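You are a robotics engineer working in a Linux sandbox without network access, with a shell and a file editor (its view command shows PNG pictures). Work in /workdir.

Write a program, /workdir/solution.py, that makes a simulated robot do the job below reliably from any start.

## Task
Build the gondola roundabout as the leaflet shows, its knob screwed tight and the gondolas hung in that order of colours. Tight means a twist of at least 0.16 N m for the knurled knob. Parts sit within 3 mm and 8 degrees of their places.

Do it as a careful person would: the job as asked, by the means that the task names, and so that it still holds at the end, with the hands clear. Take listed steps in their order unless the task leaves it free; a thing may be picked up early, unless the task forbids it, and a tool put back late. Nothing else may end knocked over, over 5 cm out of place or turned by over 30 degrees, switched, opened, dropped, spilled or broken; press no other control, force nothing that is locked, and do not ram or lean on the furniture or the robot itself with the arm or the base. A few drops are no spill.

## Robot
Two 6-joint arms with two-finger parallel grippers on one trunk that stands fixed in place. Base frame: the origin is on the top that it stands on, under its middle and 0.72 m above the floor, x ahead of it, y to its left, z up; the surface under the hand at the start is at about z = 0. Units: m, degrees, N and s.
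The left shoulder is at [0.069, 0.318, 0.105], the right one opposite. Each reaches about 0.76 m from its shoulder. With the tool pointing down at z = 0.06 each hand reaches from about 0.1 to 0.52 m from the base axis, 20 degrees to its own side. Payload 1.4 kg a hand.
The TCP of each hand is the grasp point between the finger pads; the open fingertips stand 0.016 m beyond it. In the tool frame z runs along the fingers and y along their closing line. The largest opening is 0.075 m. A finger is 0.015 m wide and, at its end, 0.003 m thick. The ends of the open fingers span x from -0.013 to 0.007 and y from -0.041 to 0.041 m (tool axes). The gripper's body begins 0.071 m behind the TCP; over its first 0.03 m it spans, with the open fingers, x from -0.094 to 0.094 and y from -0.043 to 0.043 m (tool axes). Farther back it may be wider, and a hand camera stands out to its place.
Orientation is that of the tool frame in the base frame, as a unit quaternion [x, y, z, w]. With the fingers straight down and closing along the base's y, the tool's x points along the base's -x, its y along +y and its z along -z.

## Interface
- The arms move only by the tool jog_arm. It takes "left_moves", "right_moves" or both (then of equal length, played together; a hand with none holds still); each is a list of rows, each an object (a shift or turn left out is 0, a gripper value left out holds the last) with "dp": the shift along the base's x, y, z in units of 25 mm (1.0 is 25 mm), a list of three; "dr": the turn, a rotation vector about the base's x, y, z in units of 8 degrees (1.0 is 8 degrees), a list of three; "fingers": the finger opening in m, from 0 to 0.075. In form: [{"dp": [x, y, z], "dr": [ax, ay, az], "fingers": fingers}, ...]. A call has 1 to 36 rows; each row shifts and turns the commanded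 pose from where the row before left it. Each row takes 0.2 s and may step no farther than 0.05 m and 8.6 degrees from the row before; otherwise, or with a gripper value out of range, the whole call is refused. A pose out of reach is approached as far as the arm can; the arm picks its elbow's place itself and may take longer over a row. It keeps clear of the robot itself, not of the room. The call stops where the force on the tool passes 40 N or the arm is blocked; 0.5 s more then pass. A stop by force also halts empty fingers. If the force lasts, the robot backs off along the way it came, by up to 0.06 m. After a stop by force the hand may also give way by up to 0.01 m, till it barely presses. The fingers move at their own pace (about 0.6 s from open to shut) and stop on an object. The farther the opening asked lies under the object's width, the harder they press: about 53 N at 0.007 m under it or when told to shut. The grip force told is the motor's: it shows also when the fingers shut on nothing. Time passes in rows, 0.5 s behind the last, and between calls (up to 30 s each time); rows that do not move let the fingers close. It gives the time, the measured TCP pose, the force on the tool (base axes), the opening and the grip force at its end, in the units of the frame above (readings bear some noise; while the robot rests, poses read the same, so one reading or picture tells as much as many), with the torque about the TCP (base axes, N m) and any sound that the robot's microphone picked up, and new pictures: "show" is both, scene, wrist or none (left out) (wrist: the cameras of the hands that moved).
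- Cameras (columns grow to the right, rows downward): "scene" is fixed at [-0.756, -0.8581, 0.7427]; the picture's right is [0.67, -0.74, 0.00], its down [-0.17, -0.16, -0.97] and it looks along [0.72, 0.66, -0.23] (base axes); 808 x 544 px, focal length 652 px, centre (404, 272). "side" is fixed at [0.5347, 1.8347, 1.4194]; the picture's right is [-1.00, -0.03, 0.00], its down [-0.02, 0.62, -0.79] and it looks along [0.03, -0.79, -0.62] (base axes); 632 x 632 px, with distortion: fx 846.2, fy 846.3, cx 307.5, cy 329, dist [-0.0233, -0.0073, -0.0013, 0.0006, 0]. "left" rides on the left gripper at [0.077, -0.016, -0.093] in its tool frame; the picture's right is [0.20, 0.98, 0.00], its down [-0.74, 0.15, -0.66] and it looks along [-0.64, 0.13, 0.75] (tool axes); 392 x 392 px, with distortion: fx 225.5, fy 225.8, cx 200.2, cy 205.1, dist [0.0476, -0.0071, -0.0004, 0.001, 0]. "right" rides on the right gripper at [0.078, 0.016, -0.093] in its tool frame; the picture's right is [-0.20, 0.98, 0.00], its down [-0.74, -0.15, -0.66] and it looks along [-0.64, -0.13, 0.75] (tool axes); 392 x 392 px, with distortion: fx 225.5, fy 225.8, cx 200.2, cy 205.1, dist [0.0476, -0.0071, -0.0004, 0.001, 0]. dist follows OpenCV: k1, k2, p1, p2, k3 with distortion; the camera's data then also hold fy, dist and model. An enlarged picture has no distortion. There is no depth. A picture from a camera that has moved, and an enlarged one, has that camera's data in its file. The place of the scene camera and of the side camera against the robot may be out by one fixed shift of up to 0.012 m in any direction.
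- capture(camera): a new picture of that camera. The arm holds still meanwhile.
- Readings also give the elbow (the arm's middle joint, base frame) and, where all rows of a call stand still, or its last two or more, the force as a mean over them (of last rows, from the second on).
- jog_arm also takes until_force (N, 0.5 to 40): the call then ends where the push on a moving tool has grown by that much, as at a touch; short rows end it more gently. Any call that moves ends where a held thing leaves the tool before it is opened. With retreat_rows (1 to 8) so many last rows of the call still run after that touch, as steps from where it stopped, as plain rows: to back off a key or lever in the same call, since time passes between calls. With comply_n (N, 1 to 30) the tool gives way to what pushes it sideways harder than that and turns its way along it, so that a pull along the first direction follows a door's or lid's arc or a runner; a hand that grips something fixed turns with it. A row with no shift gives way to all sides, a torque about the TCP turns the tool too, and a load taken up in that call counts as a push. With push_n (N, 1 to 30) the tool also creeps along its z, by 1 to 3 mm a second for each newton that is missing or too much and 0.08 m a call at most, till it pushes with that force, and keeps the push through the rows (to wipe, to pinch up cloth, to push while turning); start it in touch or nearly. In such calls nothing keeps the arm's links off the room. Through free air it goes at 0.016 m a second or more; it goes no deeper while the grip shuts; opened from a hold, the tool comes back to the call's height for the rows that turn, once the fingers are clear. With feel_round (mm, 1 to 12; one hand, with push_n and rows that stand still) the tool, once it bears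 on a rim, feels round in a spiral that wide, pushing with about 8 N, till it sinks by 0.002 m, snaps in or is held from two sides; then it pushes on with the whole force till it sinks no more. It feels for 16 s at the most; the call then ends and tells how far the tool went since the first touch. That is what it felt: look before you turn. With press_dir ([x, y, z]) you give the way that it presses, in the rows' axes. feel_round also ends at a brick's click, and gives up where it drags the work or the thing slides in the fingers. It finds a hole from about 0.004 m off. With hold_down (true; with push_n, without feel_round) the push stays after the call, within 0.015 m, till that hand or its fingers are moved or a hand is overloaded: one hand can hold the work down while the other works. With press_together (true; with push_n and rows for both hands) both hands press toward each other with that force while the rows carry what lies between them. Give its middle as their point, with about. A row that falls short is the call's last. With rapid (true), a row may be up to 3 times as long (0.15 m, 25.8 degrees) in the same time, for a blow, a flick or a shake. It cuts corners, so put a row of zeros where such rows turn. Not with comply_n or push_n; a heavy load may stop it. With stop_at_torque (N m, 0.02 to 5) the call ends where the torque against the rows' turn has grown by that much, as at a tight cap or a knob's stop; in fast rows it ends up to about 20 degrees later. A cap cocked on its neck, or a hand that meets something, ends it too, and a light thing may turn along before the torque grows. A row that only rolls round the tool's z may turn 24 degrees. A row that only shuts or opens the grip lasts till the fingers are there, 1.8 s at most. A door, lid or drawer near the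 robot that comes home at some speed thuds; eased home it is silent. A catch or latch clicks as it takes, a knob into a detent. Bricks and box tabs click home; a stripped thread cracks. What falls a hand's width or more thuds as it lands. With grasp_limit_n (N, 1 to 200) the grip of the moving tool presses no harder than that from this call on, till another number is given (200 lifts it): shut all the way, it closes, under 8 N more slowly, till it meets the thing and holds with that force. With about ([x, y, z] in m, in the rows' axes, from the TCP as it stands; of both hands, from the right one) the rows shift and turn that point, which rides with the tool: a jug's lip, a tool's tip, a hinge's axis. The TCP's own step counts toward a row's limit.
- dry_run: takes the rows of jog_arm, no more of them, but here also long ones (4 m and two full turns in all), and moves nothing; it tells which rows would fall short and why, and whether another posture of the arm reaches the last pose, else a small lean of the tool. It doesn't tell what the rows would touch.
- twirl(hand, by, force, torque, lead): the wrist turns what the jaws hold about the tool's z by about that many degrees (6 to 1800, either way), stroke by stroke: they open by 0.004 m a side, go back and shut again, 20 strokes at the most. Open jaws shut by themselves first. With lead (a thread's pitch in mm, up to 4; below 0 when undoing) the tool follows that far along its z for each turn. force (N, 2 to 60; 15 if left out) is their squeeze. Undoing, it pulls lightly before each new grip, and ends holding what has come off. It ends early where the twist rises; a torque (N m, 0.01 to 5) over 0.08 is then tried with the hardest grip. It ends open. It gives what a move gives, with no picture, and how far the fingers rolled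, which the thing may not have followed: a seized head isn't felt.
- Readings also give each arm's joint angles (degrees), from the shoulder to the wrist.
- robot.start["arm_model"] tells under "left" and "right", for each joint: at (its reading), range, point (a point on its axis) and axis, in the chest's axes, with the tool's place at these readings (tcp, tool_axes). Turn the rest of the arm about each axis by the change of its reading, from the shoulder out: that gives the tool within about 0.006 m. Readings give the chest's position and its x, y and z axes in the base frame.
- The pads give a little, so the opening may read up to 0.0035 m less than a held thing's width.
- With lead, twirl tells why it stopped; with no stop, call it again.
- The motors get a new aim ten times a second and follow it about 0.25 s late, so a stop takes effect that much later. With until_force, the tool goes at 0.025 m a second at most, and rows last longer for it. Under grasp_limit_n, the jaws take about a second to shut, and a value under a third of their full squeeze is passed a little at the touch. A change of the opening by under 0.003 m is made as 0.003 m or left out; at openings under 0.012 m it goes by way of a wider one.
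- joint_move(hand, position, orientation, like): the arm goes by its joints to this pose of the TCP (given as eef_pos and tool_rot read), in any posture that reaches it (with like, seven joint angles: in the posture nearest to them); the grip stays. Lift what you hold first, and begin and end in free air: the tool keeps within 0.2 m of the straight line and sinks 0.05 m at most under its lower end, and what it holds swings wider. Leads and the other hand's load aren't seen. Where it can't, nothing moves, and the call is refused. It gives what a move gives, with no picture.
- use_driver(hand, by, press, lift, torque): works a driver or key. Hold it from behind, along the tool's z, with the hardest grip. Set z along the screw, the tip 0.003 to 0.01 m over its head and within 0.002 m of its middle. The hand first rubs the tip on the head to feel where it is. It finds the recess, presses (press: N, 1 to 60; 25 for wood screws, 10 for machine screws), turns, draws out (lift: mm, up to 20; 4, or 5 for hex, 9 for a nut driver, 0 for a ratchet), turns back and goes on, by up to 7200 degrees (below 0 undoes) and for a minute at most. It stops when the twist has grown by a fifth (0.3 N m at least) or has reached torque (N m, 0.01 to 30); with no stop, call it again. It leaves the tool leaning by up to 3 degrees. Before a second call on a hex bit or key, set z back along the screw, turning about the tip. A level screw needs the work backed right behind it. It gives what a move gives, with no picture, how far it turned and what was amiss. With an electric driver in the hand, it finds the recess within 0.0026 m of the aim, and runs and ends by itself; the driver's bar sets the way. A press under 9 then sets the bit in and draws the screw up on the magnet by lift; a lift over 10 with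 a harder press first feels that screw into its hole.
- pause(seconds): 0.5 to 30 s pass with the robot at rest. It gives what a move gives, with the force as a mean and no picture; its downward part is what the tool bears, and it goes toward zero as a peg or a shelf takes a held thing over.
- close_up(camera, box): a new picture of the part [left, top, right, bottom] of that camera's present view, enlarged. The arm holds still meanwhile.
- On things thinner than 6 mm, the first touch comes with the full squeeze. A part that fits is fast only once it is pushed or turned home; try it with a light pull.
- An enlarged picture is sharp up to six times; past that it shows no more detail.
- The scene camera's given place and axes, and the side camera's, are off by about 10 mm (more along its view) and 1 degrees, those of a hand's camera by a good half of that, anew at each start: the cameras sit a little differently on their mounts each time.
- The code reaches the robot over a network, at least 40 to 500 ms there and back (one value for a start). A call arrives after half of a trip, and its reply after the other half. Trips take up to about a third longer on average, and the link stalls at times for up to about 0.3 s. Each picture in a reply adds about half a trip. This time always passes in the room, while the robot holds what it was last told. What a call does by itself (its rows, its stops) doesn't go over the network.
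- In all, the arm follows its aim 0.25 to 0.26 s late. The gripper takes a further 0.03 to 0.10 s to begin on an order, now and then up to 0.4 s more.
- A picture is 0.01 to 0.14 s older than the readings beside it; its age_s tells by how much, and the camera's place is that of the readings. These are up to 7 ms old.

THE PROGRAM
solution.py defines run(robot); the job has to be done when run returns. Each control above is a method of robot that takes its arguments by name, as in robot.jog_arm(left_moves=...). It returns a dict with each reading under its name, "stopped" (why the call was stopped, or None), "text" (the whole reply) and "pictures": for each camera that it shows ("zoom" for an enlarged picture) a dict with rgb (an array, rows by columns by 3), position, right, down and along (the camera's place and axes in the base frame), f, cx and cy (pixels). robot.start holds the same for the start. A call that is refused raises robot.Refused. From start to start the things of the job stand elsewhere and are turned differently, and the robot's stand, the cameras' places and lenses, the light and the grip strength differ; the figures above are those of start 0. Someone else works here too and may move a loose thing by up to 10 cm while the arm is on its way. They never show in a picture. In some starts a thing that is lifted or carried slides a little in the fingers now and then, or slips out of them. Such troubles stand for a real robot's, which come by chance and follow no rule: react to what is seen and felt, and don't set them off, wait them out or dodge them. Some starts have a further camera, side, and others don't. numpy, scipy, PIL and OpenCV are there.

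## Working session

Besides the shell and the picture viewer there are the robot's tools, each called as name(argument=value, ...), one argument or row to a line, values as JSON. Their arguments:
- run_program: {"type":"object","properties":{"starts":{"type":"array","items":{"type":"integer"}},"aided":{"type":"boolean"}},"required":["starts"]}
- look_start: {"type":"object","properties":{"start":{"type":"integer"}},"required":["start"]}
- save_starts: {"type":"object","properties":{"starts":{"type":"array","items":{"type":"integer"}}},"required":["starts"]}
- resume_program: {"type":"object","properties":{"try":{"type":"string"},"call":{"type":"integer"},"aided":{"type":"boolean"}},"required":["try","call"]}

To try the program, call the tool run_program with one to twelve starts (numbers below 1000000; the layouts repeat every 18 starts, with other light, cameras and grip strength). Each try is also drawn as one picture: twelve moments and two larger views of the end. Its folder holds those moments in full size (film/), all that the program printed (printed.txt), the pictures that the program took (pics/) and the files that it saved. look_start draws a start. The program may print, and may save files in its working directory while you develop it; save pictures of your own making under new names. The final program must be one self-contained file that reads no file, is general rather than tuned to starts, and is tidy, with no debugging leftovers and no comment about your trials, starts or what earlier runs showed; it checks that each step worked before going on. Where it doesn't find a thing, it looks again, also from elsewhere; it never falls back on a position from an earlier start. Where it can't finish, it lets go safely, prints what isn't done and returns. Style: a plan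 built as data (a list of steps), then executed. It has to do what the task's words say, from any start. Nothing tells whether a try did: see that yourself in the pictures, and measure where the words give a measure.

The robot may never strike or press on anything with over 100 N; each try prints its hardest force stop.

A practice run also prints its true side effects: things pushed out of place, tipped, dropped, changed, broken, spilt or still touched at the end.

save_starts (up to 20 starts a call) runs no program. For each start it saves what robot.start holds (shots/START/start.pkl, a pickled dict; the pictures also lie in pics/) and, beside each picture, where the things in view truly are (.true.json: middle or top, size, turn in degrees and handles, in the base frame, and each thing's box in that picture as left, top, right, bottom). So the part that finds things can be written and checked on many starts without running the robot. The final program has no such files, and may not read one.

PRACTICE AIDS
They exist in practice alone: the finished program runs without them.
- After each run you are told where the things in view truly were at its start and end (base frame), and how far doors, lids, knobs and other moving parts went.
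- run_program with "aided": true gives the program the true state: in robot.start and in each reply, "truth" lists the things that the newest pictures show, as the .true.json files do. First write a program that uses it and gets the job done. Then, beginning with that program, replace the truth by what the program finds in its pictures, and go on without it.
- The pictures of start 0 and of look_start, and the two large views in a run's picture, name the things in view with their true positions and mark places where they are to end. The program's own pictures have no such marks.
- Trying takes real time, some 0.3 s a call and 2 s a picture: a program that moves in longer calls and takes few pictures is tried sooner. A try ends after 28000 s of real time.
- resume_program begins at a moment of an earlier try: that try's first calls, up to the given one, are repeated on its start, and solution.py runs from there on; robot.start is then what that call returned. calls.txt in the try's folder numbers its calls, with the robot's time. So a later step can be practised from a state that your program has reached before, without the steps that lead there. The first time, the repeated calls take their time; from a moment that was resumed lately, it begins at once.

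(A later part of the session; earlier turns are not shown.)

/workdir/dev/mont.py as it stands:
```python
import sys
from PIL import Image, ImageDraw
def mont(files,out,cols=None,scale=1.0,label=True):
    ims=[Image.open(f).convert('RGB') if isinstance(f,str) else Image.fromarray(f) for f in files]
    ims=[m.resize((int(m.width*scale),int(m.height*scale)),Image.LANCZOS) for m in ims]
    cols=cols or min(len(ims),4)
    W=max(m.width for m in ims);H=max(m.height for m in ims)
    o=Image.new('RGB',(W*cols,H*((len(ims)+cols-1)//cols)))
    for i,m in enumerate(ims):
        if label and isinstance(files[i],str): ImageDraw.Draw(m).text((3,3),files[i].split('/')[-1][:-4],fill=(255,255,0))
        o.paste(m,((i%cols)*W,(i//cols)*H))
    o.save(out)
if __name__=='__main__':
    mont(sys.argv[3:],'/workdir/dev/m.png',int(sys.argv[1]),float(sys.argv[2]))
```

```bash
cd /workdir && cat src/c_shapes.py src/e_fitting.py dev/lib.py
```

```text
# ---------------------------------------------------------------- shapes

@dataclass
class Face:
    corners: np.ndarray   # four, counter-clockwise seen from outside; a triangle repeats one
    colour: str
    play: float = 0.0     # how far the real outline may lie from this one


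def lathe(profile, colour, centre=(0, 0), play=0.0, sides=28):
    """A body of revolution. The profile, (r, z[, colour from here on]) in mm, runs up the outside."""
    angles = np.arange(sides + 1) % sides * 2 * math.pi / sides
    circle = np.c_[np.cos(angles), np.sin(angles)] * (1 + (math.pi / sides) ** 2 / 4)
    rings = [np.c_[circle * r + centre, np.full(sides + 1, z)] * MM for r, z, *_ in profile]
    faces = []
    for point, low, high in zip(profile, rings, rings[1:]):
        colour = point[2] if len(point) > 2 else colour
        faces += [Face(np.array([low[k], low[k + 1], high[k + 1], high[k]]), colour, play * MM)
                  for k in range(sides)]
    return faces


def tube(radius, height, colour, bore=4.75, chamfer=0.8):
    c = chamfer
    return lathe([(bore, c), (bore + c, 0), (radius - c, 0), (radius, c), (radius, height - c),
                  (radius - c, height), (bore + c, height), (bore, height - c, "any"), (bore, c)], colour)


def block(xs, ys, zs, colour, yaw=0.0):
    corners = apply(turn(2, yaw), np.array(list(itertools.product(xs, ys, zs))) * MM)
    sides = ((0, 1, 3, 2), (4, 6, 7, 5), (0, 4, 5, 1), (2, 3, 7, 6), (0, 2, 6, 4), (1, 5, 7, 3))
    return [Face(corners[list(side)], colour) for side in sides]


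class Shape:
    """A surface of flat faces that tells which of its edges and colours a camera would see."""

    def __init__(self, faces):
        self.corners = np.array([face.corners for face in faces])
        self.colours = np.array([face.colour for face in faces])
        area = np.cross(self.corners[:, 2] - self.corners[:, 0], self.corners[:, 3] - self.corners[:, 1])
        self.normals, self.areas, self.centres = unit(area), norm(area) / 2, self.corners.mean(1)
        shared = {}
        for number, corners in enumerate(np.round(self.corners, 6)):
            for a, b in zip(map(tuple, corners), map(tuple, np.roll(corners, -1, 0))):
                if a != b:
                    shared.setdefault((min(a, b), max(a, b)), []).append(number)
        self.edges = np.array(list(shared))
        self.beside = np.array([(numbers[0], numbers[-1]) for numbers in shared.values()])
        one, other = self.beside.T
        self.play = np.array([face.play for face in faces])[one]
        self.painted = (one == other) | (self.colours[one] != self.colours[other])
        self.creased = (self.normals[one] * self.normals[other]).sum(1) < 0.8
        points = self.corners.reshape(-1, 3)
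        self.middle = (points.min(0) + points.max(0)) / 2
        self.reach = norm(points - self.middle).max()

    def hides(self, points, eye):
        """Which points (in the shape's frame) lie behind one of its faces."""
        height = ((eye - self.centres) * self.normals).sum(1)
        front = height > 0
        corners, rays = self.corners[front] - eye, (points - eye).astype(np.float32)
        walls = np.cross(np.roll(corners, -1, 1), corners).astype(np.float32)
        behind = -(rays - 0.6 * MM * unit(rays)) @ self.normals[front].T.astype(np.float32) > height[front]
        for k in range(4):
            behind &= rays @ walls[:, k].T >= 0
        return behind.any(1)

    def outline(self, eye, count):
        """About count points on the visible edges: place, direction, weight and play."""
        front = (((eye - self.centres) * self.normals).sum(1) > 0)[self.beside]
        plain = (front[:, 0] != front[:, 1]) | (self.painted & front.any(1))
        weight = np.where(plain, 1.0, 0.5 * (self.creased & front.any(1)))
        run = self.edges[:, 1] - self.edges[:, 0]
        length = norm(np.cross(run, unit(self.edges[:, 0] - eye))) * (weight > 0)
        which, share = spread_evenly(length, int(count * 1.4))
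        points = self.edges[which, 0] + run[which] * share[:, None]
        seen = ~self.hides(points, eye)
        which = which[seen]
        return points[seen], unit(run[which]), weight[which], self.play[which]

    def skin(self, eye, count):
        """About count points on the visible faces, and their colours."""
        facing = np.maximum((unit(eye - self.centres) * self.normals).sum(1) - 0.2, 0)
        which, u = spread_evenly(self.areas * facing * (self.colours != "any"), count)
        u, v = 0.1 + 0.8 * u[:, None], 0.1 + 0.8 * (np.arange(count) * 0.618 % 1)[:, None]
        a, b, c, d = self.corners[which].transpose(1, 0, 2)
        points = (a * (1 - u) + b * u) * (1 - v) + (d * (1 - u) + c * u) * v
        seen = ~self.hides(points, eye)
        return points[seen], self.colours[which[seen]]


def spread_evenly(sizes, count):
    """Deals count marks over pieces of these sizes: each mark's piece, and how far into it."""
    ends = np.cumsum(sizes)
    marks = (np.arange(count) + 0.5) / count * ends[-1]
    which = np.searchsorted(ends, marks)
    return which, 1 - (ends[which] - marks) / np.maximum(sizes[which], 1e-12)


# ---------------------------------------------------------------- finding shapes in pictures

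def gradients(view):
    """The colour gradients along x and y, in units of the picture's grain."""
    if "gradients" not in view.cache:
        lab = cv2.cvtColor(view.rgb.astype(np.float32) / 255, cv2.COLOR_RGB2Lab)
        lab = cv2.GaussianBlur(lab, (0, 0), 0.9)
        dx, dy = cv2.Scharr(lab, -1, 1, 0, scale=1 / 32), cv2.Scharr(lab, -1, 0, 1, scale=1 / 32)
        grain = 0.35 + 2 * float(np.percentile(norm(dx[::3, ::3]), 35))
        view.cache["gradients"] = dx / grain, dy / grain
    return view.cache["gradients"]


def edge_strength(across, along):
    """0 to 1, from the gradient's size across an expected edge and along it."""
    excess = np.maximum(across - 1.5 * along, 0)
    return excess ** 2 / (excess ** 2 + 1.0)


def edge_maps(view, blur):
    """For eight directions, how well an edge of that direction shows at or near each pixel."""
    if ("edges", blur) not in view.cache:
        dx, dy = gradients(view)
        maps = []
        for angle in np.arange(8) * math.pi / 8:
            c, s = math.cos(angle), math.sin(angle)
            across = norm(dx * c + dy * s)
            crest = across >= 1.05 * cv2.GaussianBlur(across, (0, 0), 1.5)
            strength = edge_strength(across, norm(dy * c - dx * s)) * crest
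            if blur:
                strength = cv2.dilate(strength, cv2.getStructuringElement(cv2.MORPH_ELLIPSE, (2 * blur + 1,) * 2))
            maps.append(cv2.GaussianBlur(strength, (0, 0), 0.5 + 0.6 * blur))
        view.cache["edges", blur] = maps
    return view.cache["edges", blur]


def colour_map(view, colour):
    """How well each pixel fits a colour of COLOURS, 0 to 1."""
    if colour not in view.cache:
        balanced = view.rgb / (255 * view.kin.white)
        hsv = cv2.cvtColor(cv2.GaussianBlur(balanced.astype(np.float32), (0, 0), 0.7), cv2.COLOR_RGB2HSV)
        off = 0.0
        for k, ((low, high), soft) in enumerate(zip(COLOURS[colour], (4.0, 0.07, 0.08))):
            away = hsv[..., k] - (low + high) / 2
            off = off + (np.maximum(np.abs(wrap(away) if k == 0 else away) - (high - low) / 2, 0) / soft) ** 2
        view.cache[colour] = np.exp(-off / 2).astype(np.float32)
    return view.cache[colour]


def eye_in(pose, view):
    return apply(inverse(pose), view.pose[:3, 3])


def unhidden(view, points, others):
    """Which points show in the picture, behind none of the other (shape, pose) pairs."""
    eye = view.pose[:3, 3]
    seen = view.shows(view.project(points), 3) & (view.depth(points) > 0.02)
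    for shape, pose in others:
        to_middle = apply(pose, shape.middle) - eye
        near = seen & (norm(np.cross(unit(points - eye), to_middle)) < shape.reach)
        if near.any():
            seen[near] = ~shape.hides(apply(inverse(pose), points[near]), eye_in(pose, view))
    return seen


def edge_marks(view, shape, pose, count):
    """Outline points of a shape with their pixels, the normals there, weights and play."""
    points, runs, weights, play = shape.outline(eye_in(pose, view), count)
    pixels = view.project(apply(pose, points))
    along = unit(view.project(apply(pose, points + runs * MM)) - pixels)
    return points, pixels, np.c_[-along[:, 1], along[:, 0]], weights, play


def direction_bins(normals):
    return np.round(np.arctan2(normals[:, 1], normals[:, 0]) / (math.pi / 8)).astype(int) % 8


def slide(view, shape, pose, radius, others=(), blur=None):
    """Slides a shape's image over the picture, by up to radius (m): best score and shifted pose."""
    middle = apply(pose, shape.middle)
    scale = view.scale(middle)
    span = int(min(radius * scale + 1, 150))
    blur = int(np.clip(0.6 * MM * scale, 0, 4)) if blur is None else blur
    points, pixels, normals, weights, _ = edge_marks(view, shape, pose, 150)
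    skin, colours = shape.skin(eye_in(pose, view), 40)
    edges = edge_maps(view, blur)
    marks = [[(("edges", blur, k), edges[k], pixel, w) for k, pixel, w in zip(direction_bins(normals), pixels, weights)],
             [(c, colour_map(view, c), pixel, 1.0) for c, pixel in zip(colours, view.project(apply(pose, skin)))]]
    if others:
        marks = [list(itertools.compress(group, unhidden(view, apply(pose, at), others)))
                 for group, at in zip(marks, (points, skin))]
    scores, padded, pad = [], {}, 2 * span + 1
    for group in marks:
        total = np.zeros((pad, pad), np.float32)
        for key, image, pixel, weight in group:
            u, v = pixel.round().astype(int) + pad - span
            if 0 <= u <= view.size[0] + pad and 0 <= v <= view.size[1] + pad:
                if key not in padded:
                    padded[key] = np.pad((image - 0.25) * view.clear, pad)
                total += weight * padded[key][v:v + pad, u:u + pad]
        scores.append(0.25 + total / max(sum(mark[3] for mark in group), 1e-6))
    score = scores[0] * (0.25 + 0.75 * scores[1])
    v, u = np.unravel_index(score.argmax(), score.shape)
    ray = view.pose[:3, :3] @ view.local_rays(view.project(middle) + (u - span, v - span))[0]
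    eye = view.pose[:3, 3]
    return float(score.max()), shift(eye + ray * norm(middle - eye) - middle) @ pose


def back_to_level(view, shape, pose, height):
    """The pose moved along the line of sight until its origin is at this height."""
    ray = unit(apply(pose, shape.middle) - view.pose[:3, 3])
    return shift(ray * (height - pose[2, 3]) / min(ray[2], -0.15)) @ pose


@dataclass
class Edges:
    """Edges found in one picture: for outline points, a pixel and the normal of the edge there."""
    view: View
    points: np.ndarray
    pixels: np.ndarray
    normals: np.ndarray
    strength: np.ndarray
    weights: np.ndarray
    noise: np.ndarray

    def misses(self, pose):
        """In units of the expected noise."""
        return ((self.view.project(apply(pose, self.points)) - self.pixels) * self.normals).sum(1) / self.noise

    def trust(self, pose):
        return np.sqrt(self.weights * self.strength) / (1 + (self.misses(pose) / 1.5) ** 2)


def find_edges(view, shape, pose, tolerance, others=(), count=300):
    """Takes for each outline point the likeliest edge across it, within about tolerance (m)."""
    marks = edge_marks(view, shape, pose, count)
    seen = unhidden(view, apply(pose, marks[0]), others)
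    points, pixels, normals, weights, play = (values[seen] for values in marks)
    if not len(points):
        return Edges(view, points, pixels, normals, weights, weights, play)
    noise = np.clip(np.hypot(tolerance, play) * view.focal[0] / view.depth(apply(pose, points)), 0.6, 16)
    steps = np.arange(-int(2.5 * noise.max()) - 2, int(2.5 * noise.max()) + 3)
    lines = pixels[:, None] + steps[:, None] * normals[:, None]
    dx, dy = (sample(g, lines) for g in gradients(view))
    nx, ny = normals[:, 0, None, None], normals[:, 1, None, None]
    across = norm(dx * nx + dy * ny)
    strength = edge_strength(across, norm(dy * nx - dx * ny)) * view.shows(lines)
    before, here, after = across[:, :-2], across[:, 1:-1], across[:, 2:]
    strength = strength[:, 1:-1] * (here > before) * (here >= after)
    best = (strength * here ** 0.3 * np.exp(-0.5 * (steps[1:-1] / (1.5 * noise[:, None])) ** 2)).argmax(1)
    pick = np.arange(len(best)), best
    curve = np.minimum(before[pick] - 2 * here[pick] + after[pick], -1e-6)
    offset = steps[1:-1][best] + np.clip(0.5 * (before[pick] - after[pick]) / curve, -0.5, 0.5)
    return Edges(view, points, pixels + offset[:, None] * normals, normals, strength[pick], weights, noise)


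@dataclass
class Fit:
    pose: np.ndarray
    edges: float       # share of the visible outline that was found
    colour: float      # share of the visible surface that has its colour
    shown: float       # how many whole outlines the pictures show between them
    found: list

    @property
    def score(self):
        return self.edges * (0.25 + 0.75 * self.colour) * min(1.0, self.shown / 0.3)


def fit(views, shape, pose, spread, others=(), prior=None, tolerance=1.2 * MM, count=300):
    """Refines a pose on the edges in these pictures.

    spread tells how far it may be from the prior: along x, y, z (m) and about them (degrees).
    """
    prior = pose if prior is None else prior
    spread = np.array(spread, float)
    to_middle, back = shift(shape.middle), shift(-shape.middle)
    x = np.concatenate(difference(prior @ to_middle, pose @ to_middle)) / spread

    def pose_at(values):
        return moved(prior @ to_middle, values[:3] * spread[:3], values[3:] * spread[3:]) @ back

    for width in np.geomspace(tolerance, 0.15 * MM, 6):
        found = [find_edges(view, shape, pose_at(x), width, others, count) for view in views]
        for _ in range(2):
            trust = 0.5 * np.concatenate([edges.trust(pose_at(x)) for edges in found])
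            misses = [np.concatenate([edges.misses(at) for edges in found]) * trust
                      for at in map(pose_at, x + np.r_[np.zeros((1, 6)), np.eye(6) * 1e-3])]
            slopes = (np.array(misses[1:]) - misses[0]) / 1e-3
            x = x - np.linalg.solve(slopes @ slopes.T + np.eye(6), slopes @ misses[0] + x)
    pose = pose_at(x)
    hits = sum((e.weights * e.strength * (np.abs(e.misses(pose)) < 2)).sum() for e in found)
    likeness = []
    for view in views:
        skin, colours = shape.skin(eye_in(pose, view), 40)
        seen = unhidden(view, apply(pose, skin), others)
        pixels = view.project(apply(pose, skin[seen])).round().astype(int)
        likeness += [colour_map(view, c)[v, u] for c, (u, v) in zip(colours[seen], pixels)]
    return Fit(pose, hits / max(sum(e.weights.sum() for e in found), 1.0),
               float(np.mean(likeness)) if likeness else 0.0, sum(len(e.points) for e in found) / count, found)


import glob,pickle,sys,os,json
sys.path.insert(0,'/workdir/dev')
for _f in sorted(glob.glob('/workdir/src/*.py')): exec(compile(open(_f).read(),_f,'exec'),globals())
np.set_printoptions(precision=3,suppress=True,linewidth=200)
from mont import mont
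def load_survey(run,cache=True):
    s=int(run.split('start')[-1]); st=pickle.load(open(f'/workdir/shots/{s}/start.pkl','rb'))
    kins={h:Kinematics(h,st) for h in ('left','right')}
    D=[pickle.load(open(f,'rb')) for f in sorted(glob.glob(run+'/c[lr]*.pkl'))]
    V=[View(d['pic'],kins[d['cam']],d[d['cam']+'_opening']) for d in D]+[View(st['pictures'][h],kins[h],.075) for h in kins]
    for v in V: v.hide_own_gripper(.016)
    if cache and os.path.exists(run+'/cal.pkl'):
        c,pts=pickle.load(open(run+'/cal.pkl','rb'))
        for h in kins: kins[h].__dict__.update(c[h])
        for v in V: v.place()
    else:
        pts=calibrate_arms(list(kins.values()),V); pickle.dump(({h:kins[h].__dict__ for h in kins},pts),open(run+'/cal.pkl','wb'))
    T={}
    for d in D:
        for t in d['truth'] or []: T[(t['name'],tuple(np.round(t['centre'],2)))]=t
    return kins,V,pts,list(T.values())
```

View /workdir/start0/pics/000_side.png

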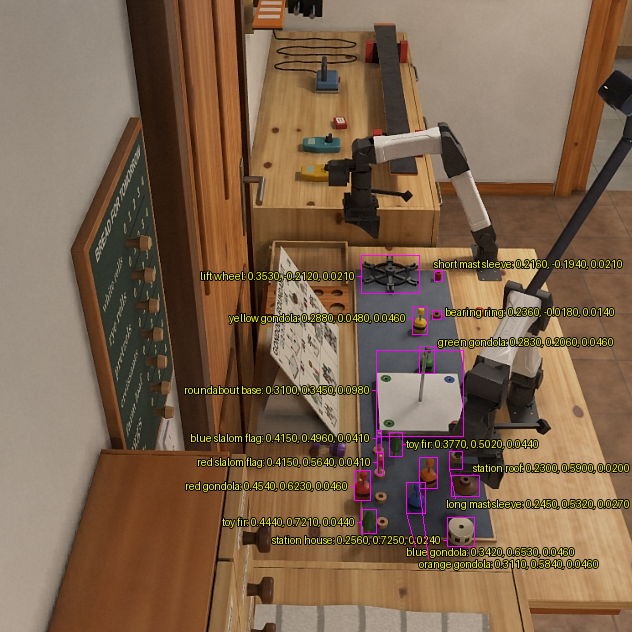

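```bash
cd /workdir && cat solution.py && ls runs/009_start0 runs/008_start0 && cat dev/mont.py
```

```text
import math
import numpy as np
from scipy.spatial.transform import Rotation as Rot
def Rx(a):
    c,s=math.cos(math.radians(a)),math.sin(math.radians(a)); return np.array([[1,0,0],[0,c,-s],[0,s,c]])
def Ry(a):
    c,s=math.cos(math.radians(a)),math.sin(math.radians(a)); return np.array([[c,0,s],[0,1,0],[-s,0,c]])
def Rz(a):
    c,s=math.cos(math.radians(a)),math.sin(math.radians(a)); return np.array([[c,-s,0],[s,c,0],[0,0,1]])
DOWN=np.diag([-1.,1,-1])
SIDE={'left':1,'right':-1}
TOOL=np.array([0.0441,0,0.1662]); L1=0.264; L2=math.hypot(.245,.06); BEND=math.degrees(math.atan2(.06,.245)); L3=0.074
# own joints: yaw, shoulder, elbow, pitch, swing, roll
def from_reading(h,a):
    s=SIDE[h]; return np.array([-s*a[0],a[1],a[3],a[4],s*(a[5]-90),-s*a[6]])
def limits(h):
    return (np.array([-173 if h=='left' else -148,-88,2,-88,-88,-118.]),np.array([148 if h=='left' else 173,118,175,88,88,118.]))
def fk(h,q,pts=False):
    R=Rz(q[0]); sh=np.array([.06,.3*SIDE[h],.105])+R[:,0]*.02
    R=R@Ry(q[1]); el=sh+R[:,2]*L1
    R=R@Ry(q[2]-90); w4=el+R@[.245,0,.06]
    R=R@Ry(q[3]); w5=w4+R[:,0]*L3
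    R=R@Rz(q[4])@Rx(q[5])@Ry(90); p=w5+R@TOOL
    return (p,R,(sh,el,w4,w5)) if pts else (p,R)
def ik(h,p,R):
    w=p-R@TOOL-[.06,.3*SIDE[h],.105]
    yaw=math.degrees(math.atan2(w[1],w[0]))
    M=Rz(-yaw)@R@Ry(-90)
    sw=math.degrees(math.asin(max(-1,min(1,M[1,0])))); ph=math.atan2(-M[2,0],M[0,0]); roll=math.degrees(math.atan2(-M[1,2],M[1,1]))
    r=math.hypot(w[0],w[1])-.02-L3*math.cos(ph); z=w[2]+L3*math.sin(ph)
    d=math.hypot(r,z); c=(d*d-L1*L1-L2*L2)/(2*L1*L2)
    if abs(c)>1: return None
    b=math.acos(c); q1=math.degrees(math.atan2(r,z)-math.atan2(L2*math.sin(b),L1+L2*c)); q2=math.degrees(b)+BEND
    return np.array([yaw,q1,q2,math.degrees(ph)-(q1+q2-90),sw,roll])
def slack(h,q):
    if q is None: return -99
    lo,hi=limits(h); return min((q-lo).min(),(hi-q).min())
def tool(yaw,tilt): return Rz(yaw)@Ry(-tilt)@DOWN
import pickle, time, os
from PIL import Image
np.set_printoptions(precision=4,suppress=True,linewidth=160)
CAMP={'left':np.array([0.077,-0.016,-0.093]),'right':np.array([0.078,0.016,-0.093])}
def proj(P,X):
    d=np.asarray(X,float)-P['position']; z=d@P['along']; x=d@P['right']/z; y=d@P['down']/z
    if 'dist' in P:
        r2=x*x+y*y; k=1+P['dist'][0]*r2+P['dist'][1]*r2*r2; x=x*k;y=y*k
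    return np.stack([P['f']*x+P['cx'],P.get('fy',P['f'])*y+P['cy']],-1)
class H:
    def __init__(s,robot):
        s.r=robot; s.last=robot.start; s.n=0; s.log=[]
        s.cmd={h:s.pose(h) for h in ('left','right')}
    def pose(s,h):
        return np.array(s.last[h+'_eef_pos']),Rot.from_quat(s.last[h+'_tool_rot']).as_matrix()
    def go(s,h,p,R=None,fingers=None,step=0.03,still=0,joint=False,**kw):
        p0,R0=s.cmd[h]
        if R is None: R=R0
        p=np.array(p,float)
        rv=Rot.from_matrix(R@R0.T).as_rotvec(degrees=True)
        n=int(max(1,np.ceil(np.linalg.norm(p-p0)/step),np.ceil(np.linalg.norm(rv)/6)))
        if joint:
            n=int(n*1.3)+1
            q0,q1=ik(h,p0,R0),ik(h,p,R); n=max(n,int(np.abs(q1-q0).sum()/8)+1); path=[fk(h,q0+(q1-q0)*i/n) for i in range(n+1)]
        else: path=[(p0+(p-p0)*i/n,Rot.from_rotvec(rv*i/n,degrees=True).as_matrix()@R0) for i in range(n+1)]
        sl=min(slack(h,ik(h,*a)) for a in path)
        assert sl>0.5,(sl,ik(h,p,R))
        rows=[{'dp':((b[0]-a[0])/.025).tolist(),'dr':(Rot.from_matrix(b[1]@a[1].T).as_rotvec(degrees=True)/8).tolist()} for a,b in zip(path,path[1:])]
        if fingers is not None: rows[0]['fingers']=fingers
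        rows+=[{}]*still
        for i in range(0,len(rows),36):
            s.last=s.r.jog_arm(**{h+'_moves':rows[i:i+36]},**kw)
        s.cmd[h]=(p,R)
        pm,Rm=s.pose(h)
        print(h,'t',s.last['time_s'],'cmd',p,'err',((pm-p)*1000).round(1),Rot.from_matrix(Rm@R.T).as_rotvec(degrees=True).round(1),'dq',(from_reading(h,s.last[h+'_joint angles'])-ik(h,p,R)).round(1),'F',s.last[h+'_contact_force'],s.last['stopped'] or '')
        return s.last
    def pic(s,cam,box=None,name=None):
        r=s.r.capture(camera=cam) if box is None else s.r.close_up(camera=cam,box=[int(b) for b in box])
        P=r['pictures'][cam if box is None else 'zoom']
        s.n+=1
        name=name or f'p{s.n:03d}'
        Image.fromarray(P['rgb']).save(name+'.png')
        d={k:v for k,v in s.last.items() if k!='pictures'}
        d['pic']=P; d['cam']=cam; d['truth']=r.get('truth')
        pickle.dump(d,open(name+'.pkl','wb'))
        return P
    def zoom(s,cam,P,X,half,name=None):
        u=proj(P,X); Hh,W=P['rgb'].shape[:2]
        u=np.clip(u,half,[W-half,Hh-half])
        return s.pic(cam,[u[0]-half,u[1]-half,u[0]+half,u[1]+half],name)
import sys,io
MO={'left':(np.array([85.7,-13.5,-102.])/1e3,Rot.from_rotvec([-34.39,-27.91,74.71],degrees=True).as_matrix()),'right':(np.array([72.6,16.1,-92.])/1e3,Rot.from_rotvec([-29.51,-36.19,96.86],degrees=True).as_matrix())}
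def run(robot):
    sys.stdout=open('log.txt','w')
    h=H(robot)
    def gq(a,q,still=2,**k): h.go(a,*fk(a,np.array(q,float)),joint=True,step=0.035,still=still,**k)
    T={t['name']:np.array(t['centre']) for t in robot.start['truth']}
    b=T['roundabout base']
    for a in SIDE:
        q=ik(a,*h.cmd[a]); gq(a,[q[0],0,62,80,0,q[5]],0); gq(a,[10*SIDE[a],-30,80,75,0,0],fingers=0.)
    if b[1]<.3:
        rng=np.random.default_rng(0);L=[]
        for a,p,R in (('left',[.33,.35,.24],tool(10,28)),('left',[.25,.45,.14],tool(70,25)),('right',[.5,-.25,.13],tool(0,25)),('right',[.27,-.25,.11],tool(40,0))):
            p=np.array(p);h.go(a,p+[0,0,.0],R,joint=True,still=2)
            for i in range(45):
                q=ik(a,p,R)+rng.normal(0,1,6)*[.7,1.6,1.6,1.6,1,1]
                h.go(a,*fk(a,q),step=.01);L.append((a,q,{k:v for k,v in h.last.items() if k.startswith(a)},0))
                if i%5==0: h.go(a,*fk(a,q),still=5);L.append((a,q,{k:v for k,v in h.last.items() if k.startswith(a)},1))
        pickle.dump(L,open('fric.pkl','wb'));return
    T['knob']=np.array([.115,-.06,.01])
    def look(a,X,size,name,dist,elev,az=0,zmin=.1):
        best=None
        for daz in (0,15,-15,30,-30,45,-45,60,-60,90,-90):
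          A=np.radians(math.degrees(math.atan2(X[1]-.3*SIDE[a],X[0]-.06))+az+daz);e=np.radians(elev)
          c=X-dist*np.array([np.cos(A)*np.cos(e),np.sin(A)*np.cos(e),-np.sin(e)])
          for up in (15,22,30):
            for dy in (0,20,-20):
              R=tool(np.degrees(A)-11*SIDE[a]+dy,49-elev+up);p=c-R@MO[a][0]
              if slack(a,ik(a,p,R))>3 and p[2]>zmin and np.hypot(c[0]-.06,c[1]-.3*SIDE[a])>.1 and (min(np.linalg.norm((x-b)[:2]) for x in (p,c,(p+c)/2))>.09 or min(p[2],c[2])>.225): best=best or (p,R,c)
        if not best: print('no',name);return
        p,R,c=best
        q=ik(a,p,R);q0=ik(a,*h.cmd[a])
        gq(a,[q0[0],-15,70,75,0,q0[5]],0);gq(a,[q[0],-15,70,75,0,q[5]],0)
        h.go(a,p,R,joint=True,still=2);P=h.pic(a,name=name+'_f')
        pm,Rm=h.pose(a);Rc=Rm@Rz(2.7 if a=='left' else -3.4)@MO[a][1]
        P.update(position=pm+Rm@MO[a][0],right=Rc[:,0],down=Rc[:,1],along=Rc[:,2])
        h.zoom(a,P,X,max(33,min(190,(size/2+.008)/dist*225*1.2)),name=name)
    for n,sz in (('lift wheel',.18),('bearing ring',.03),('short mast sleeve',.035),('yellow gondola',.08),('knob',.06)):
        look('right',T[n],sz,n.split()[-1]+'_a',.19,35,zmin=.09);look('right',T[n],sz,n.split()[-1]+'_b',.2,75)
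    look('right',T['lift wheel']+[-.01,.045,0],.09,'fork_a',.17,40,zmin=.06);look('right',T['lift wheel']+[0,.045,0],.09,'fork_b',.17,80,zmin=.05)
    gq('right',[-10,-30,80,75,0,0])
    for n,sz in (('station house',.06),('station roof',.06),('long mast sleeve',.045),('toy fir',.07),('red slalom flag',.07)):
        look('left',T[n],sz,n.split()[-1]+'_c',.23,36)
    look('left',b+[0,0,.08],.03,'mast',.17,33,zmin=.22);look('left',b+[.08,-.08,-.073],.05,'hole',.3,60,zmin=.2);look('left',b+[0,0,-.03],.25,'plate',.32,58,az=60,zmin=.2)
    sys.stdout.flush()
runs/008_start0:
cal.pkl
calls.txt
cl00.pkl
cl00.png
cl01.pkl
cl01.png
cl02.pkl
cl02.png
cl03.pkl
cl03.png
cl04.pkl
cl04.png
cl05.pkl
cl05.png
cl06.pkl
cl06.png
cl07.pkl
cl07.png
cl08.pkl
cl08.png
cl09.pkl
cl09.png
cl10.pkl
cl10.png
cl11.pkl
cl11.png
cr00.pkl
cr00.png
cr01.pkl
cr01.png
cr02.pkl
cr02.png
cr03.pkl
cr03.png
cr04.pkl
cr04.png
cr05.pkl
cr05.png
cr06.pkl
cr06.png
cr07.pkl
cr07.png
cr08.pkl
cr08.png
cr09.pkl
cr09.png
cr10.pkl
cr10.png
cr11.pkl
cr11.png
film
film.png
fl.pkl
fl.png
fl0.pkl
fl0.png
fl1.pkl
fl1.png
fl2.pkl
fl2.png
fr.pkl
fr.png
fr0.pkl
fr0.png
fr1.pkl
fr1.png
fr2.pkl
fr2.png
leaf.pkl
leaf.png
log.txt
pics
printed.txt
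solution.py

runs/009_start0:
calls.txt
film
film.png
fir_c.pkl
fir_c.png
fir_c_f.pkl
fir_c_f.png
flag_c.pkl
flag_c.png
flag_c_f.pkl
flag_c_f.png
fork_a.pkl
fork_a.png
fork_a_f.pkl
fork_a_f.png
fork_b.pkl
fork_b.png
fork_b_f.pkl
fork_b_f.png
gondola_a.pkl
gondola_a.png
gondola_a_f.pkl
gondola_a_f.png
gondola_b.pkl
gondola_b.png
gondola_b_f.pkl
gondola_b_f.png
hole.pkl
hole.png
hole_f.pkl
hole_f.png
house_c.pkl
house_c.png
house_c_f.pkl
house_c_f.png
knob_a.pkl
knob_a.png
knob_a_f.pkl
knob_a_f.png
knob_b.pkl
knob_b.png
knob_b_f.pkl
knob_b_f.png
log.txt
mast.pkl
mast.png
mast_f.pkl
mast_f.png
pics
printed.txt
ring_a.pkl
ring_a.png
ring_a_f.pkl
ring_a_f.png
ring_b.pkl
ring_b.png
ring_b_f.pkl
ring_b_f.png
roof_c.pkl
roof_c.png
roof_c_f.pkl
roof_c_f.png
sleeve_a.pkl
sleeve_a.png
sleeve_a_f.pkl
sleeve_a_f.png
sleeve_b.pkl
sleeve_b.png
sleeve_b_f.pkl
sleeve_b_f.png
sleeve_c.pkl
sleeve_c.png
sleeve_c_f.pkl
sleeve_c_f.png
solution.py
wheel_a.pkl
wheel_a.png
wheel_a_f.pkl
wheel_a_f.png
wheel_b.pkl
wheel_b.png
wheel_b_f.pkl
wheel_b_f.png
import sys
from PIL import Image, ImageDraw
def mont(files,out,cols=None,scale=1.0,label=True):
    ims=[Image.open(f).convert('RGB') if isinstance(f,str) else Image.fromarray(f) for f in files]
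    ims=[m.resize((int(m.width*scale),int(m.height*scale)),Image.LANCZOS) for m in ims]
    cols=cols or min(len(ims),4)
    W=max(m.width for m in ims);H=max(m.height for m in ims)
    o=Image.new('RGB',(W*cols,H*((len(ims)+cols-1)//cols)))
    for i,m in enumerate(ims):
        if label and isinstance(files[i],str): ImageDraw.Draw(m).text((3,3),files[i].split('/')[-1][:-4],fill=(255,255,0))
        o.paste(m,((i%cols)*W,(i//cols)*H))
    o.save(out)
if __name__=='__main__':
    mont(sys.argv[3:],'/workdir/dev/m.png',int(sys.argv[1]),float(sys.argv[2]))
```

```bash
cd /workdir && cat dev/dims.py && tail -40 runs/008_start0/solution.py
```

```text
from lib import *
import lib,collections
lib.COLOURS=collections.defaultdict(lambda:((0,360),(0,1),(0,2)))
kins,V,pts,T=load_survey('/workdir/runs/008_start0')
def vw(n):
    d=pickle.load(open(f'/workdir/runs/009_start0/{n}.pkl','rb'));v=View(d['pic'],kins[d['cam']],0.);v.hide_own_gripper(.006);return v
def draw(v,sh,pose,S=2):
    im=cv2.resize(v.rgb,None,fx=S,fy=S,interpolation=cv2.INTER_CUBIC)
    for p in edge_marks(v,sh,pose,700)[1]: cv2.circle(im,tuple(((p+.5)*S-.5).round().astype(int).tolist()),1,(0,255,255),-1)
    return im
def gond(p): return lathe([(0,0),(p[0],0),(p[1],p[2]),(p[3],p[4],'dark'),(p[3],p[5],'c'),(p[6],p[7]),(p[8],p[9]),(0,p[10])],'c',play=1.2)+lathe([(p[11],p[10]-1),(p[11],p[12]+1)],'any',sides=14)+lathe([(0,p[12]),(p[13]-1,p[12]),(p[13],p[12]+1),(p[13],73),(p[13]-1,74),(0,74)],'c')
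def fir(p): return lathe([(0,0),(p[0],0),(p[0],p[1])],'w')+lathe([(0,p[1]),(p[2],p[1]),(p[3],p[4]),(15,p[5]),(p[6],p[7]),(p[8],p[9]),(p[10],p[11]),(p[12],p[13]),(p[14],69),(0,69)],'g')
def flag(p): return lathe([(p[0],9),(p[0],63.3),(p[0]-.7,64),(0,64)],'w')+block((-13,13),(-4.5,4.5),(p[1],p[2]),'r')+tube(p[3],p[4],'w',p[5])
def knob(p): return lathe([(0,0),(p[0],0),(p[0],p[1]),(p[2],p[3]),(p[4],p[5]),(0,p[5]+.5)],'r',play=.25)
def roof(p): return lathe([(0,0),(29,0),(29,p[0]),(p[1],p[2]),(p[1],21.2),(p[1]-.8,22),(5.55,22),(4.75,21.2,'any'),(4.75,0)],'b')
def wheel(p):
    F=tube(p[0],24,'g',chamfer=.6)+lathe([(p[1],p[3]),(p[2],p[3]),(p[2],p[4]),(p[1],p[4]),(p[1],p[3])],'d',sides=40)
    for a in range(0,360,60):
        F+=block((p[0]-1,p[8]),(-p[5],p[5]),(0,p[6]),'g',a)+block((p[8],p[9]),(-p[10],p[10]),(0,p[7]),'g',a)
        for s in ((p[11],p[10]),(-p[10],-p[11])): F+=block((p[9],p[12]),s,(0,p[13]),'g',a)+block((p[12],91),s,(0,p[14]),'g',a)
    return F
J={'gondola':(gond,[12,15,5,16,15,23,15.5,30,11.5,37,40,2,60,6.5],['gondola_a','gondola_b'],[.288,.048,.009],0),
'fir':(fir,[4,17,11.5,11.5,25,30,10,40,12.5,43,7,53,8.5,56,2.8],['fir_c'],[.377,.502,.009],0),
'flag':(flag,[3.7,44,62,11,9,4.7],['flag_c'],[.415,.564,.009],90),
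'knob':(knob,[14,14,12.5,15.5,11,21],['knob_a','knob_b'],[.115,-.06,0],0),
'roof':(roof,[2.5,11,11],['roof_c'],[.23,.59,.009],0),
'ring':(lambda p:tube(13,9,'b',p[0],p[1]),[4.75,.8],['ring_a','ring_b'],[.236,-.018,.009],0),
'short':(lambda p:tube(p[2],24,'b',p[0],p[1]),[4.75,.8,10],['sleeve_a','sleeve_b'],[.216,-.194,.009],0),
'long':(lambda p:tube(p[2],36,'b',p[0],p[1]),[4.75,.8,12],['sleeve_c'],[.245,.532,.009],0),
'house':(lambda p:tube(p[2],30,'b',p[0],p[1]),[4.75,.8,26],['house_c'],[.256,.725,.009],0),
'wheel':(wheel,[13,50,56,0,9,4.5,8,13,57,65,9,3.7,86,8,12],['wheel_a','wheel_b','fork_a','fork_b'],[.353,-.212,.009],88)}
out=[]
for n in sys.argv[1:]:
    f,p0,names,pos,yaw=J[n];p0=np.array(p0,float);p=p0.copy();vs=[vw(a) for a in names];sh=Shape(f(p));poses=[];pri=[]
    for v in vs:
        P=upright(pos,yaw)
        for r in (.03,.005): P=back_to_level(v,sh,slide(v,sh,P,r,blur=4)[1],pos[2])
        poses.append(P);pri.append(P)
    SP=np.array([.02,.02,.004 if n!='knob' else .0005,.7,.7,3])
    for it in range(10):
        sh=Shape(f(p));shs=[Shape(f(p+e*.05)) for e in np.eye(len(p))];A=[];b=[]
        for k,v in enumerate(vs):
            e=find_edges(v,sh,poses[k],max(.00015,.0015*.7**it),count=900);w=e.trust(poses[k]);m=e.misses(poses[k]);X=e.points.copy()
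            run=sh.edges[:,1]-sh.edges[:,0];t=np.clip(((X[:,None]-sh.edges[:,0])*run).sum(2)/(run**2).sum(1),0,1);i=norm(X[:,None]-sh.edges[:,0]-t[...,None]*run).argmin(1);t=t[np.arange(len(i)),i][:,None]
            C=sh.corners.reshape(-1,3);ia=norm(sh.edges[i,0][:,None]-C).argmin(1);ib=norm(sh.edges[i,1][:,None]-C).argmin(1)
            Jm=np.zeros((len(m),len(p)+6*len(vs)))
            for j,s2 in enumerate(shs):
                D=s2.corners.reshape(-1,3)-C;e.points=X+D[ia]*(1-t)+D[ib]*t;Jm[:,j]=(e.misses(poses[k])-m)/.05
            e.points=X
            for j,d in enumerate(np.diag(SP)*1e-3): Jm[:,len(p)+6*k+j]=(e.misses(moved(poses[k],d[:3],d[3:]))-m)/1e-3
            A.append(Jm*w[:,None]);b.append(m*w)
        A=np.vstack(A)*.5;b=np.concatenate(b)*.5;x=np.r_[p-p0,np.concatenate([np.concatenate(difference(a,c))/SP for a,c in zip(pri,poses)])];W=np.r_[np.full(len(p),.2),np.ones(6*len(vs))]
        d=-np.linalg.solve(A.T@A+np.diag(W),A.T@b+W*x);p+=d[:len(p)]
        poses=[moved(P,dd[:3],dd[3:]) for P,dd in zip(poses,d[len(p):].reshape(-1,6)*SP)]
    print(n,p.round(2).tolist(),[(P[:3,3]*1000).round(1).tolist()+[round(lean(P),1)] for P in poses])
    out+=[draw(v,Shape(f(p)),P,1.3) for v,P in zip(vs,poses)][::2] if n not in ('ring','short','long','house') else []
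mont(out,'/workdir/dev/m.png',4)
        for i in range(0,len(rows),36):
            s.last=s.r.jog_arm(**{h+'_moves':rows[i:i+36]},**kw)
        s.cmd[h]=(p,R)
        pm,Rm=s.pose(h)
        print(h,'t',s.last['time_s'],'cmd',p,'err',((pm-p)*1000).round(1),Rot.from_matrix(Rm@R.T).as_rotvec(degrees=True).round(1),'dq',(from_reading(h,s.last[h+'_joint angles'])-ik(h,p,R)).round(1),'F',s.last[h+'_contact_force'],s.last['stopped'] or '')
        return s.last
    def pic(s,cam,box=None,name=None):
        r=s.r.capture(camera=cam) if box is None else s.r.close_up(camera=cam,box=[int(b) for b in box])
        P=r['pictures'][cam if box is None else 'zoom']
        s.n+=1
        name=name or f'p{s.n:03d}'
        Image.fromarray(P['rgb']).save(name+'.png')
        d={k:v for k,v in s.last.items() if k!='pictures'}
        d['pic']=P; d['cam']=cam; d['truth']=r.get('truth')
        pickle.dump(d,open(name+'.pkl','wb'))
        return P
    def zoom(s,cam,P,X,half,name=None):
        u=proj(P,X); Hh,W=P['rgb'].shape[:2]
        u=np.clip(u,half,[W-half,Hh-half])
        return s.pic(cam,[u[0]-half,u[1]-half,u[0]+half,u[1]+half],name)
import sys,io
SV={'left':[[55, 0, 70, 80, -25, -100], [75, -25, 85, 80, 5, -105], [115, -25, 100, 70, -15, -95], [80, -30, 105, 65, -20, -100], [45, -30, 100, 80, -45, -95], [10, 0, 85, 75, -50, -110],[-20,-30,100,80,-45,-110],[-20,-30,85,80,0,0], [-30, -15, 80, 80, 5, 110], [-15, -25, 95, 80, 15, 105], [20, 5, 75, 80, 50, 110],[20,-30,85,80,0,0]],
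'right':[[-70, -25, 90, 80, 25, 65],[-45, -25, 95, 80, 35, 110],[-30, 0, 80, 80, 30, 95],[-20, -30, 100, 70, -15, 110], [5, 5, 70, 80, 40, 85],[5, -20, 95, 80, 45, 110], [25, -30, 105, 75, 50, 105],[55,-30,95,80,10,110],[30,-30,85,80,0,0],[30,-15,80,80,-5,-110],[15,-25,95,80,-25,-105],[-20,-30,85,80,0,0]]}
def run(robot):
    sys.stdout=open('log.txt','w')
    t0=time.time()
    h=H(robot)
    def gq(a,q,still=2,**k): h.go(a,*fk(a,np.array(q,float)),joint=True,step=0.035,still=still,**k)
    for a in SIDE:
        q=ik(a,*h.cmd[a]); gq(a,[q[0],0,62,80,0,q[5]],0); gq(a,[10*SIDE[a],-30,80,75,0,0])
        P=h.pic(a,name=f'f{a[0]}');p,R=h.pose(a)
        for i,y in enumerate((-.039,.039)): h.zoom(a,P,p+R@[.006,y,.008],33,name=f'f{a[0]}{i}')
        h.go(a,h.cmd[a][0],fingers=0.,still=4);h.zoom(a,P,p+R@[.006,0,.008],33,name=f'f{a[0]}2')
    b=np.array([t for t in robot.start['truth'] if 'base' in t['name']][0]['centre'])
    for a in SIDE:
        for i,q in enumerate(SV[a]):
            gq(a,q);P=h.pic(a,name=f'c{a[0]}{i:02d}')
            if a=='left' and i==5: h.zoom(a,P,b+[.25,-.26,-.04],50,name='leaf')
    print('real',time.time()-t0,t0)
    sys.stdout.flush()
```

```bash
cd /workdir && python3 dev/mont.py 6 0.8 runs/008_start5/c[lr]*.png
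```

```text
(no output)
```

View /workdir/dev/m.png

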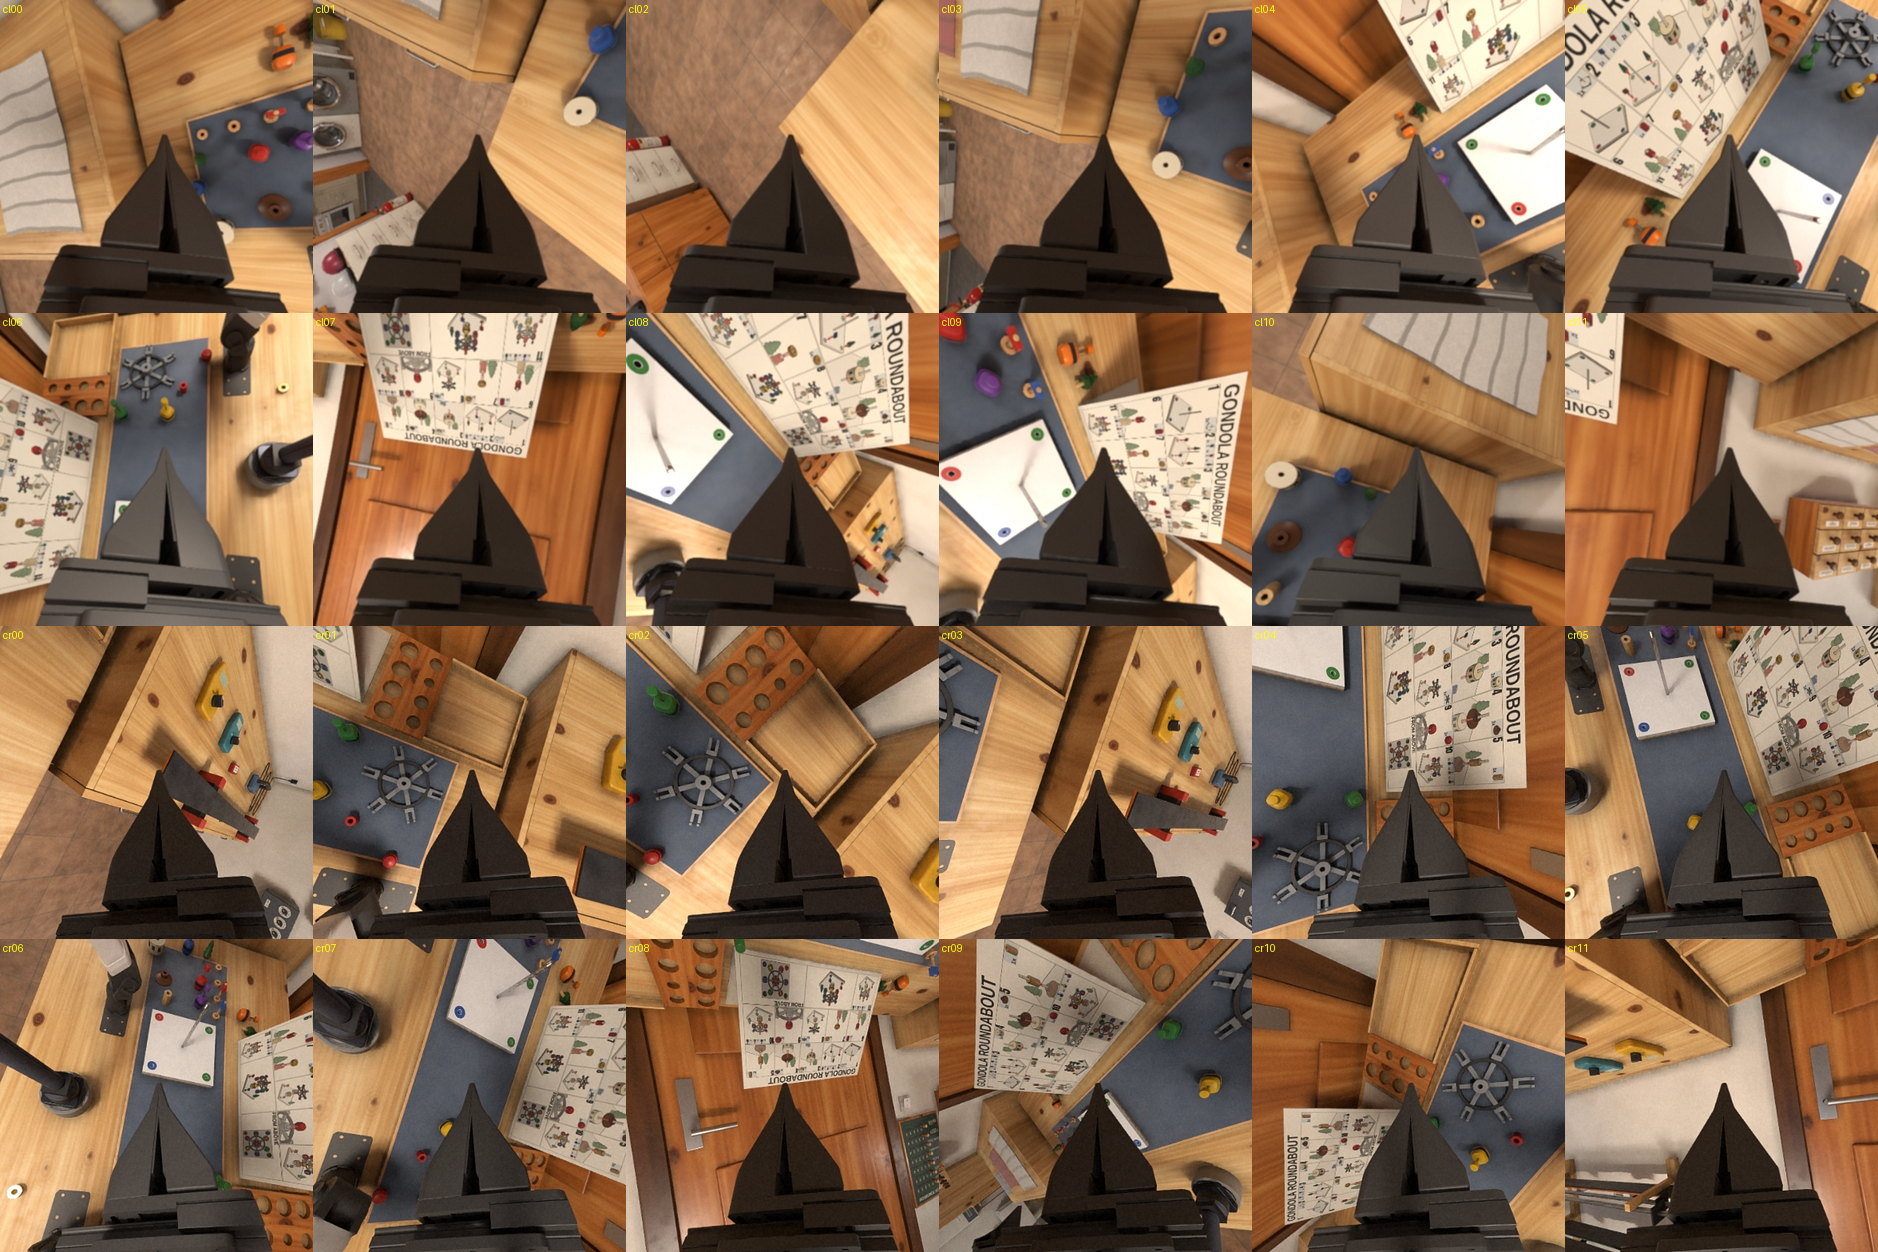

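```bash
cd /workdir && python3 dev/mont.py 3 1.0 runs/008_start*/leaf.png && python3 -c "
from PIL import Image; print(Image.open('/workdir/dev/m.png').size)"
```

```text
(1176, 1176)
```

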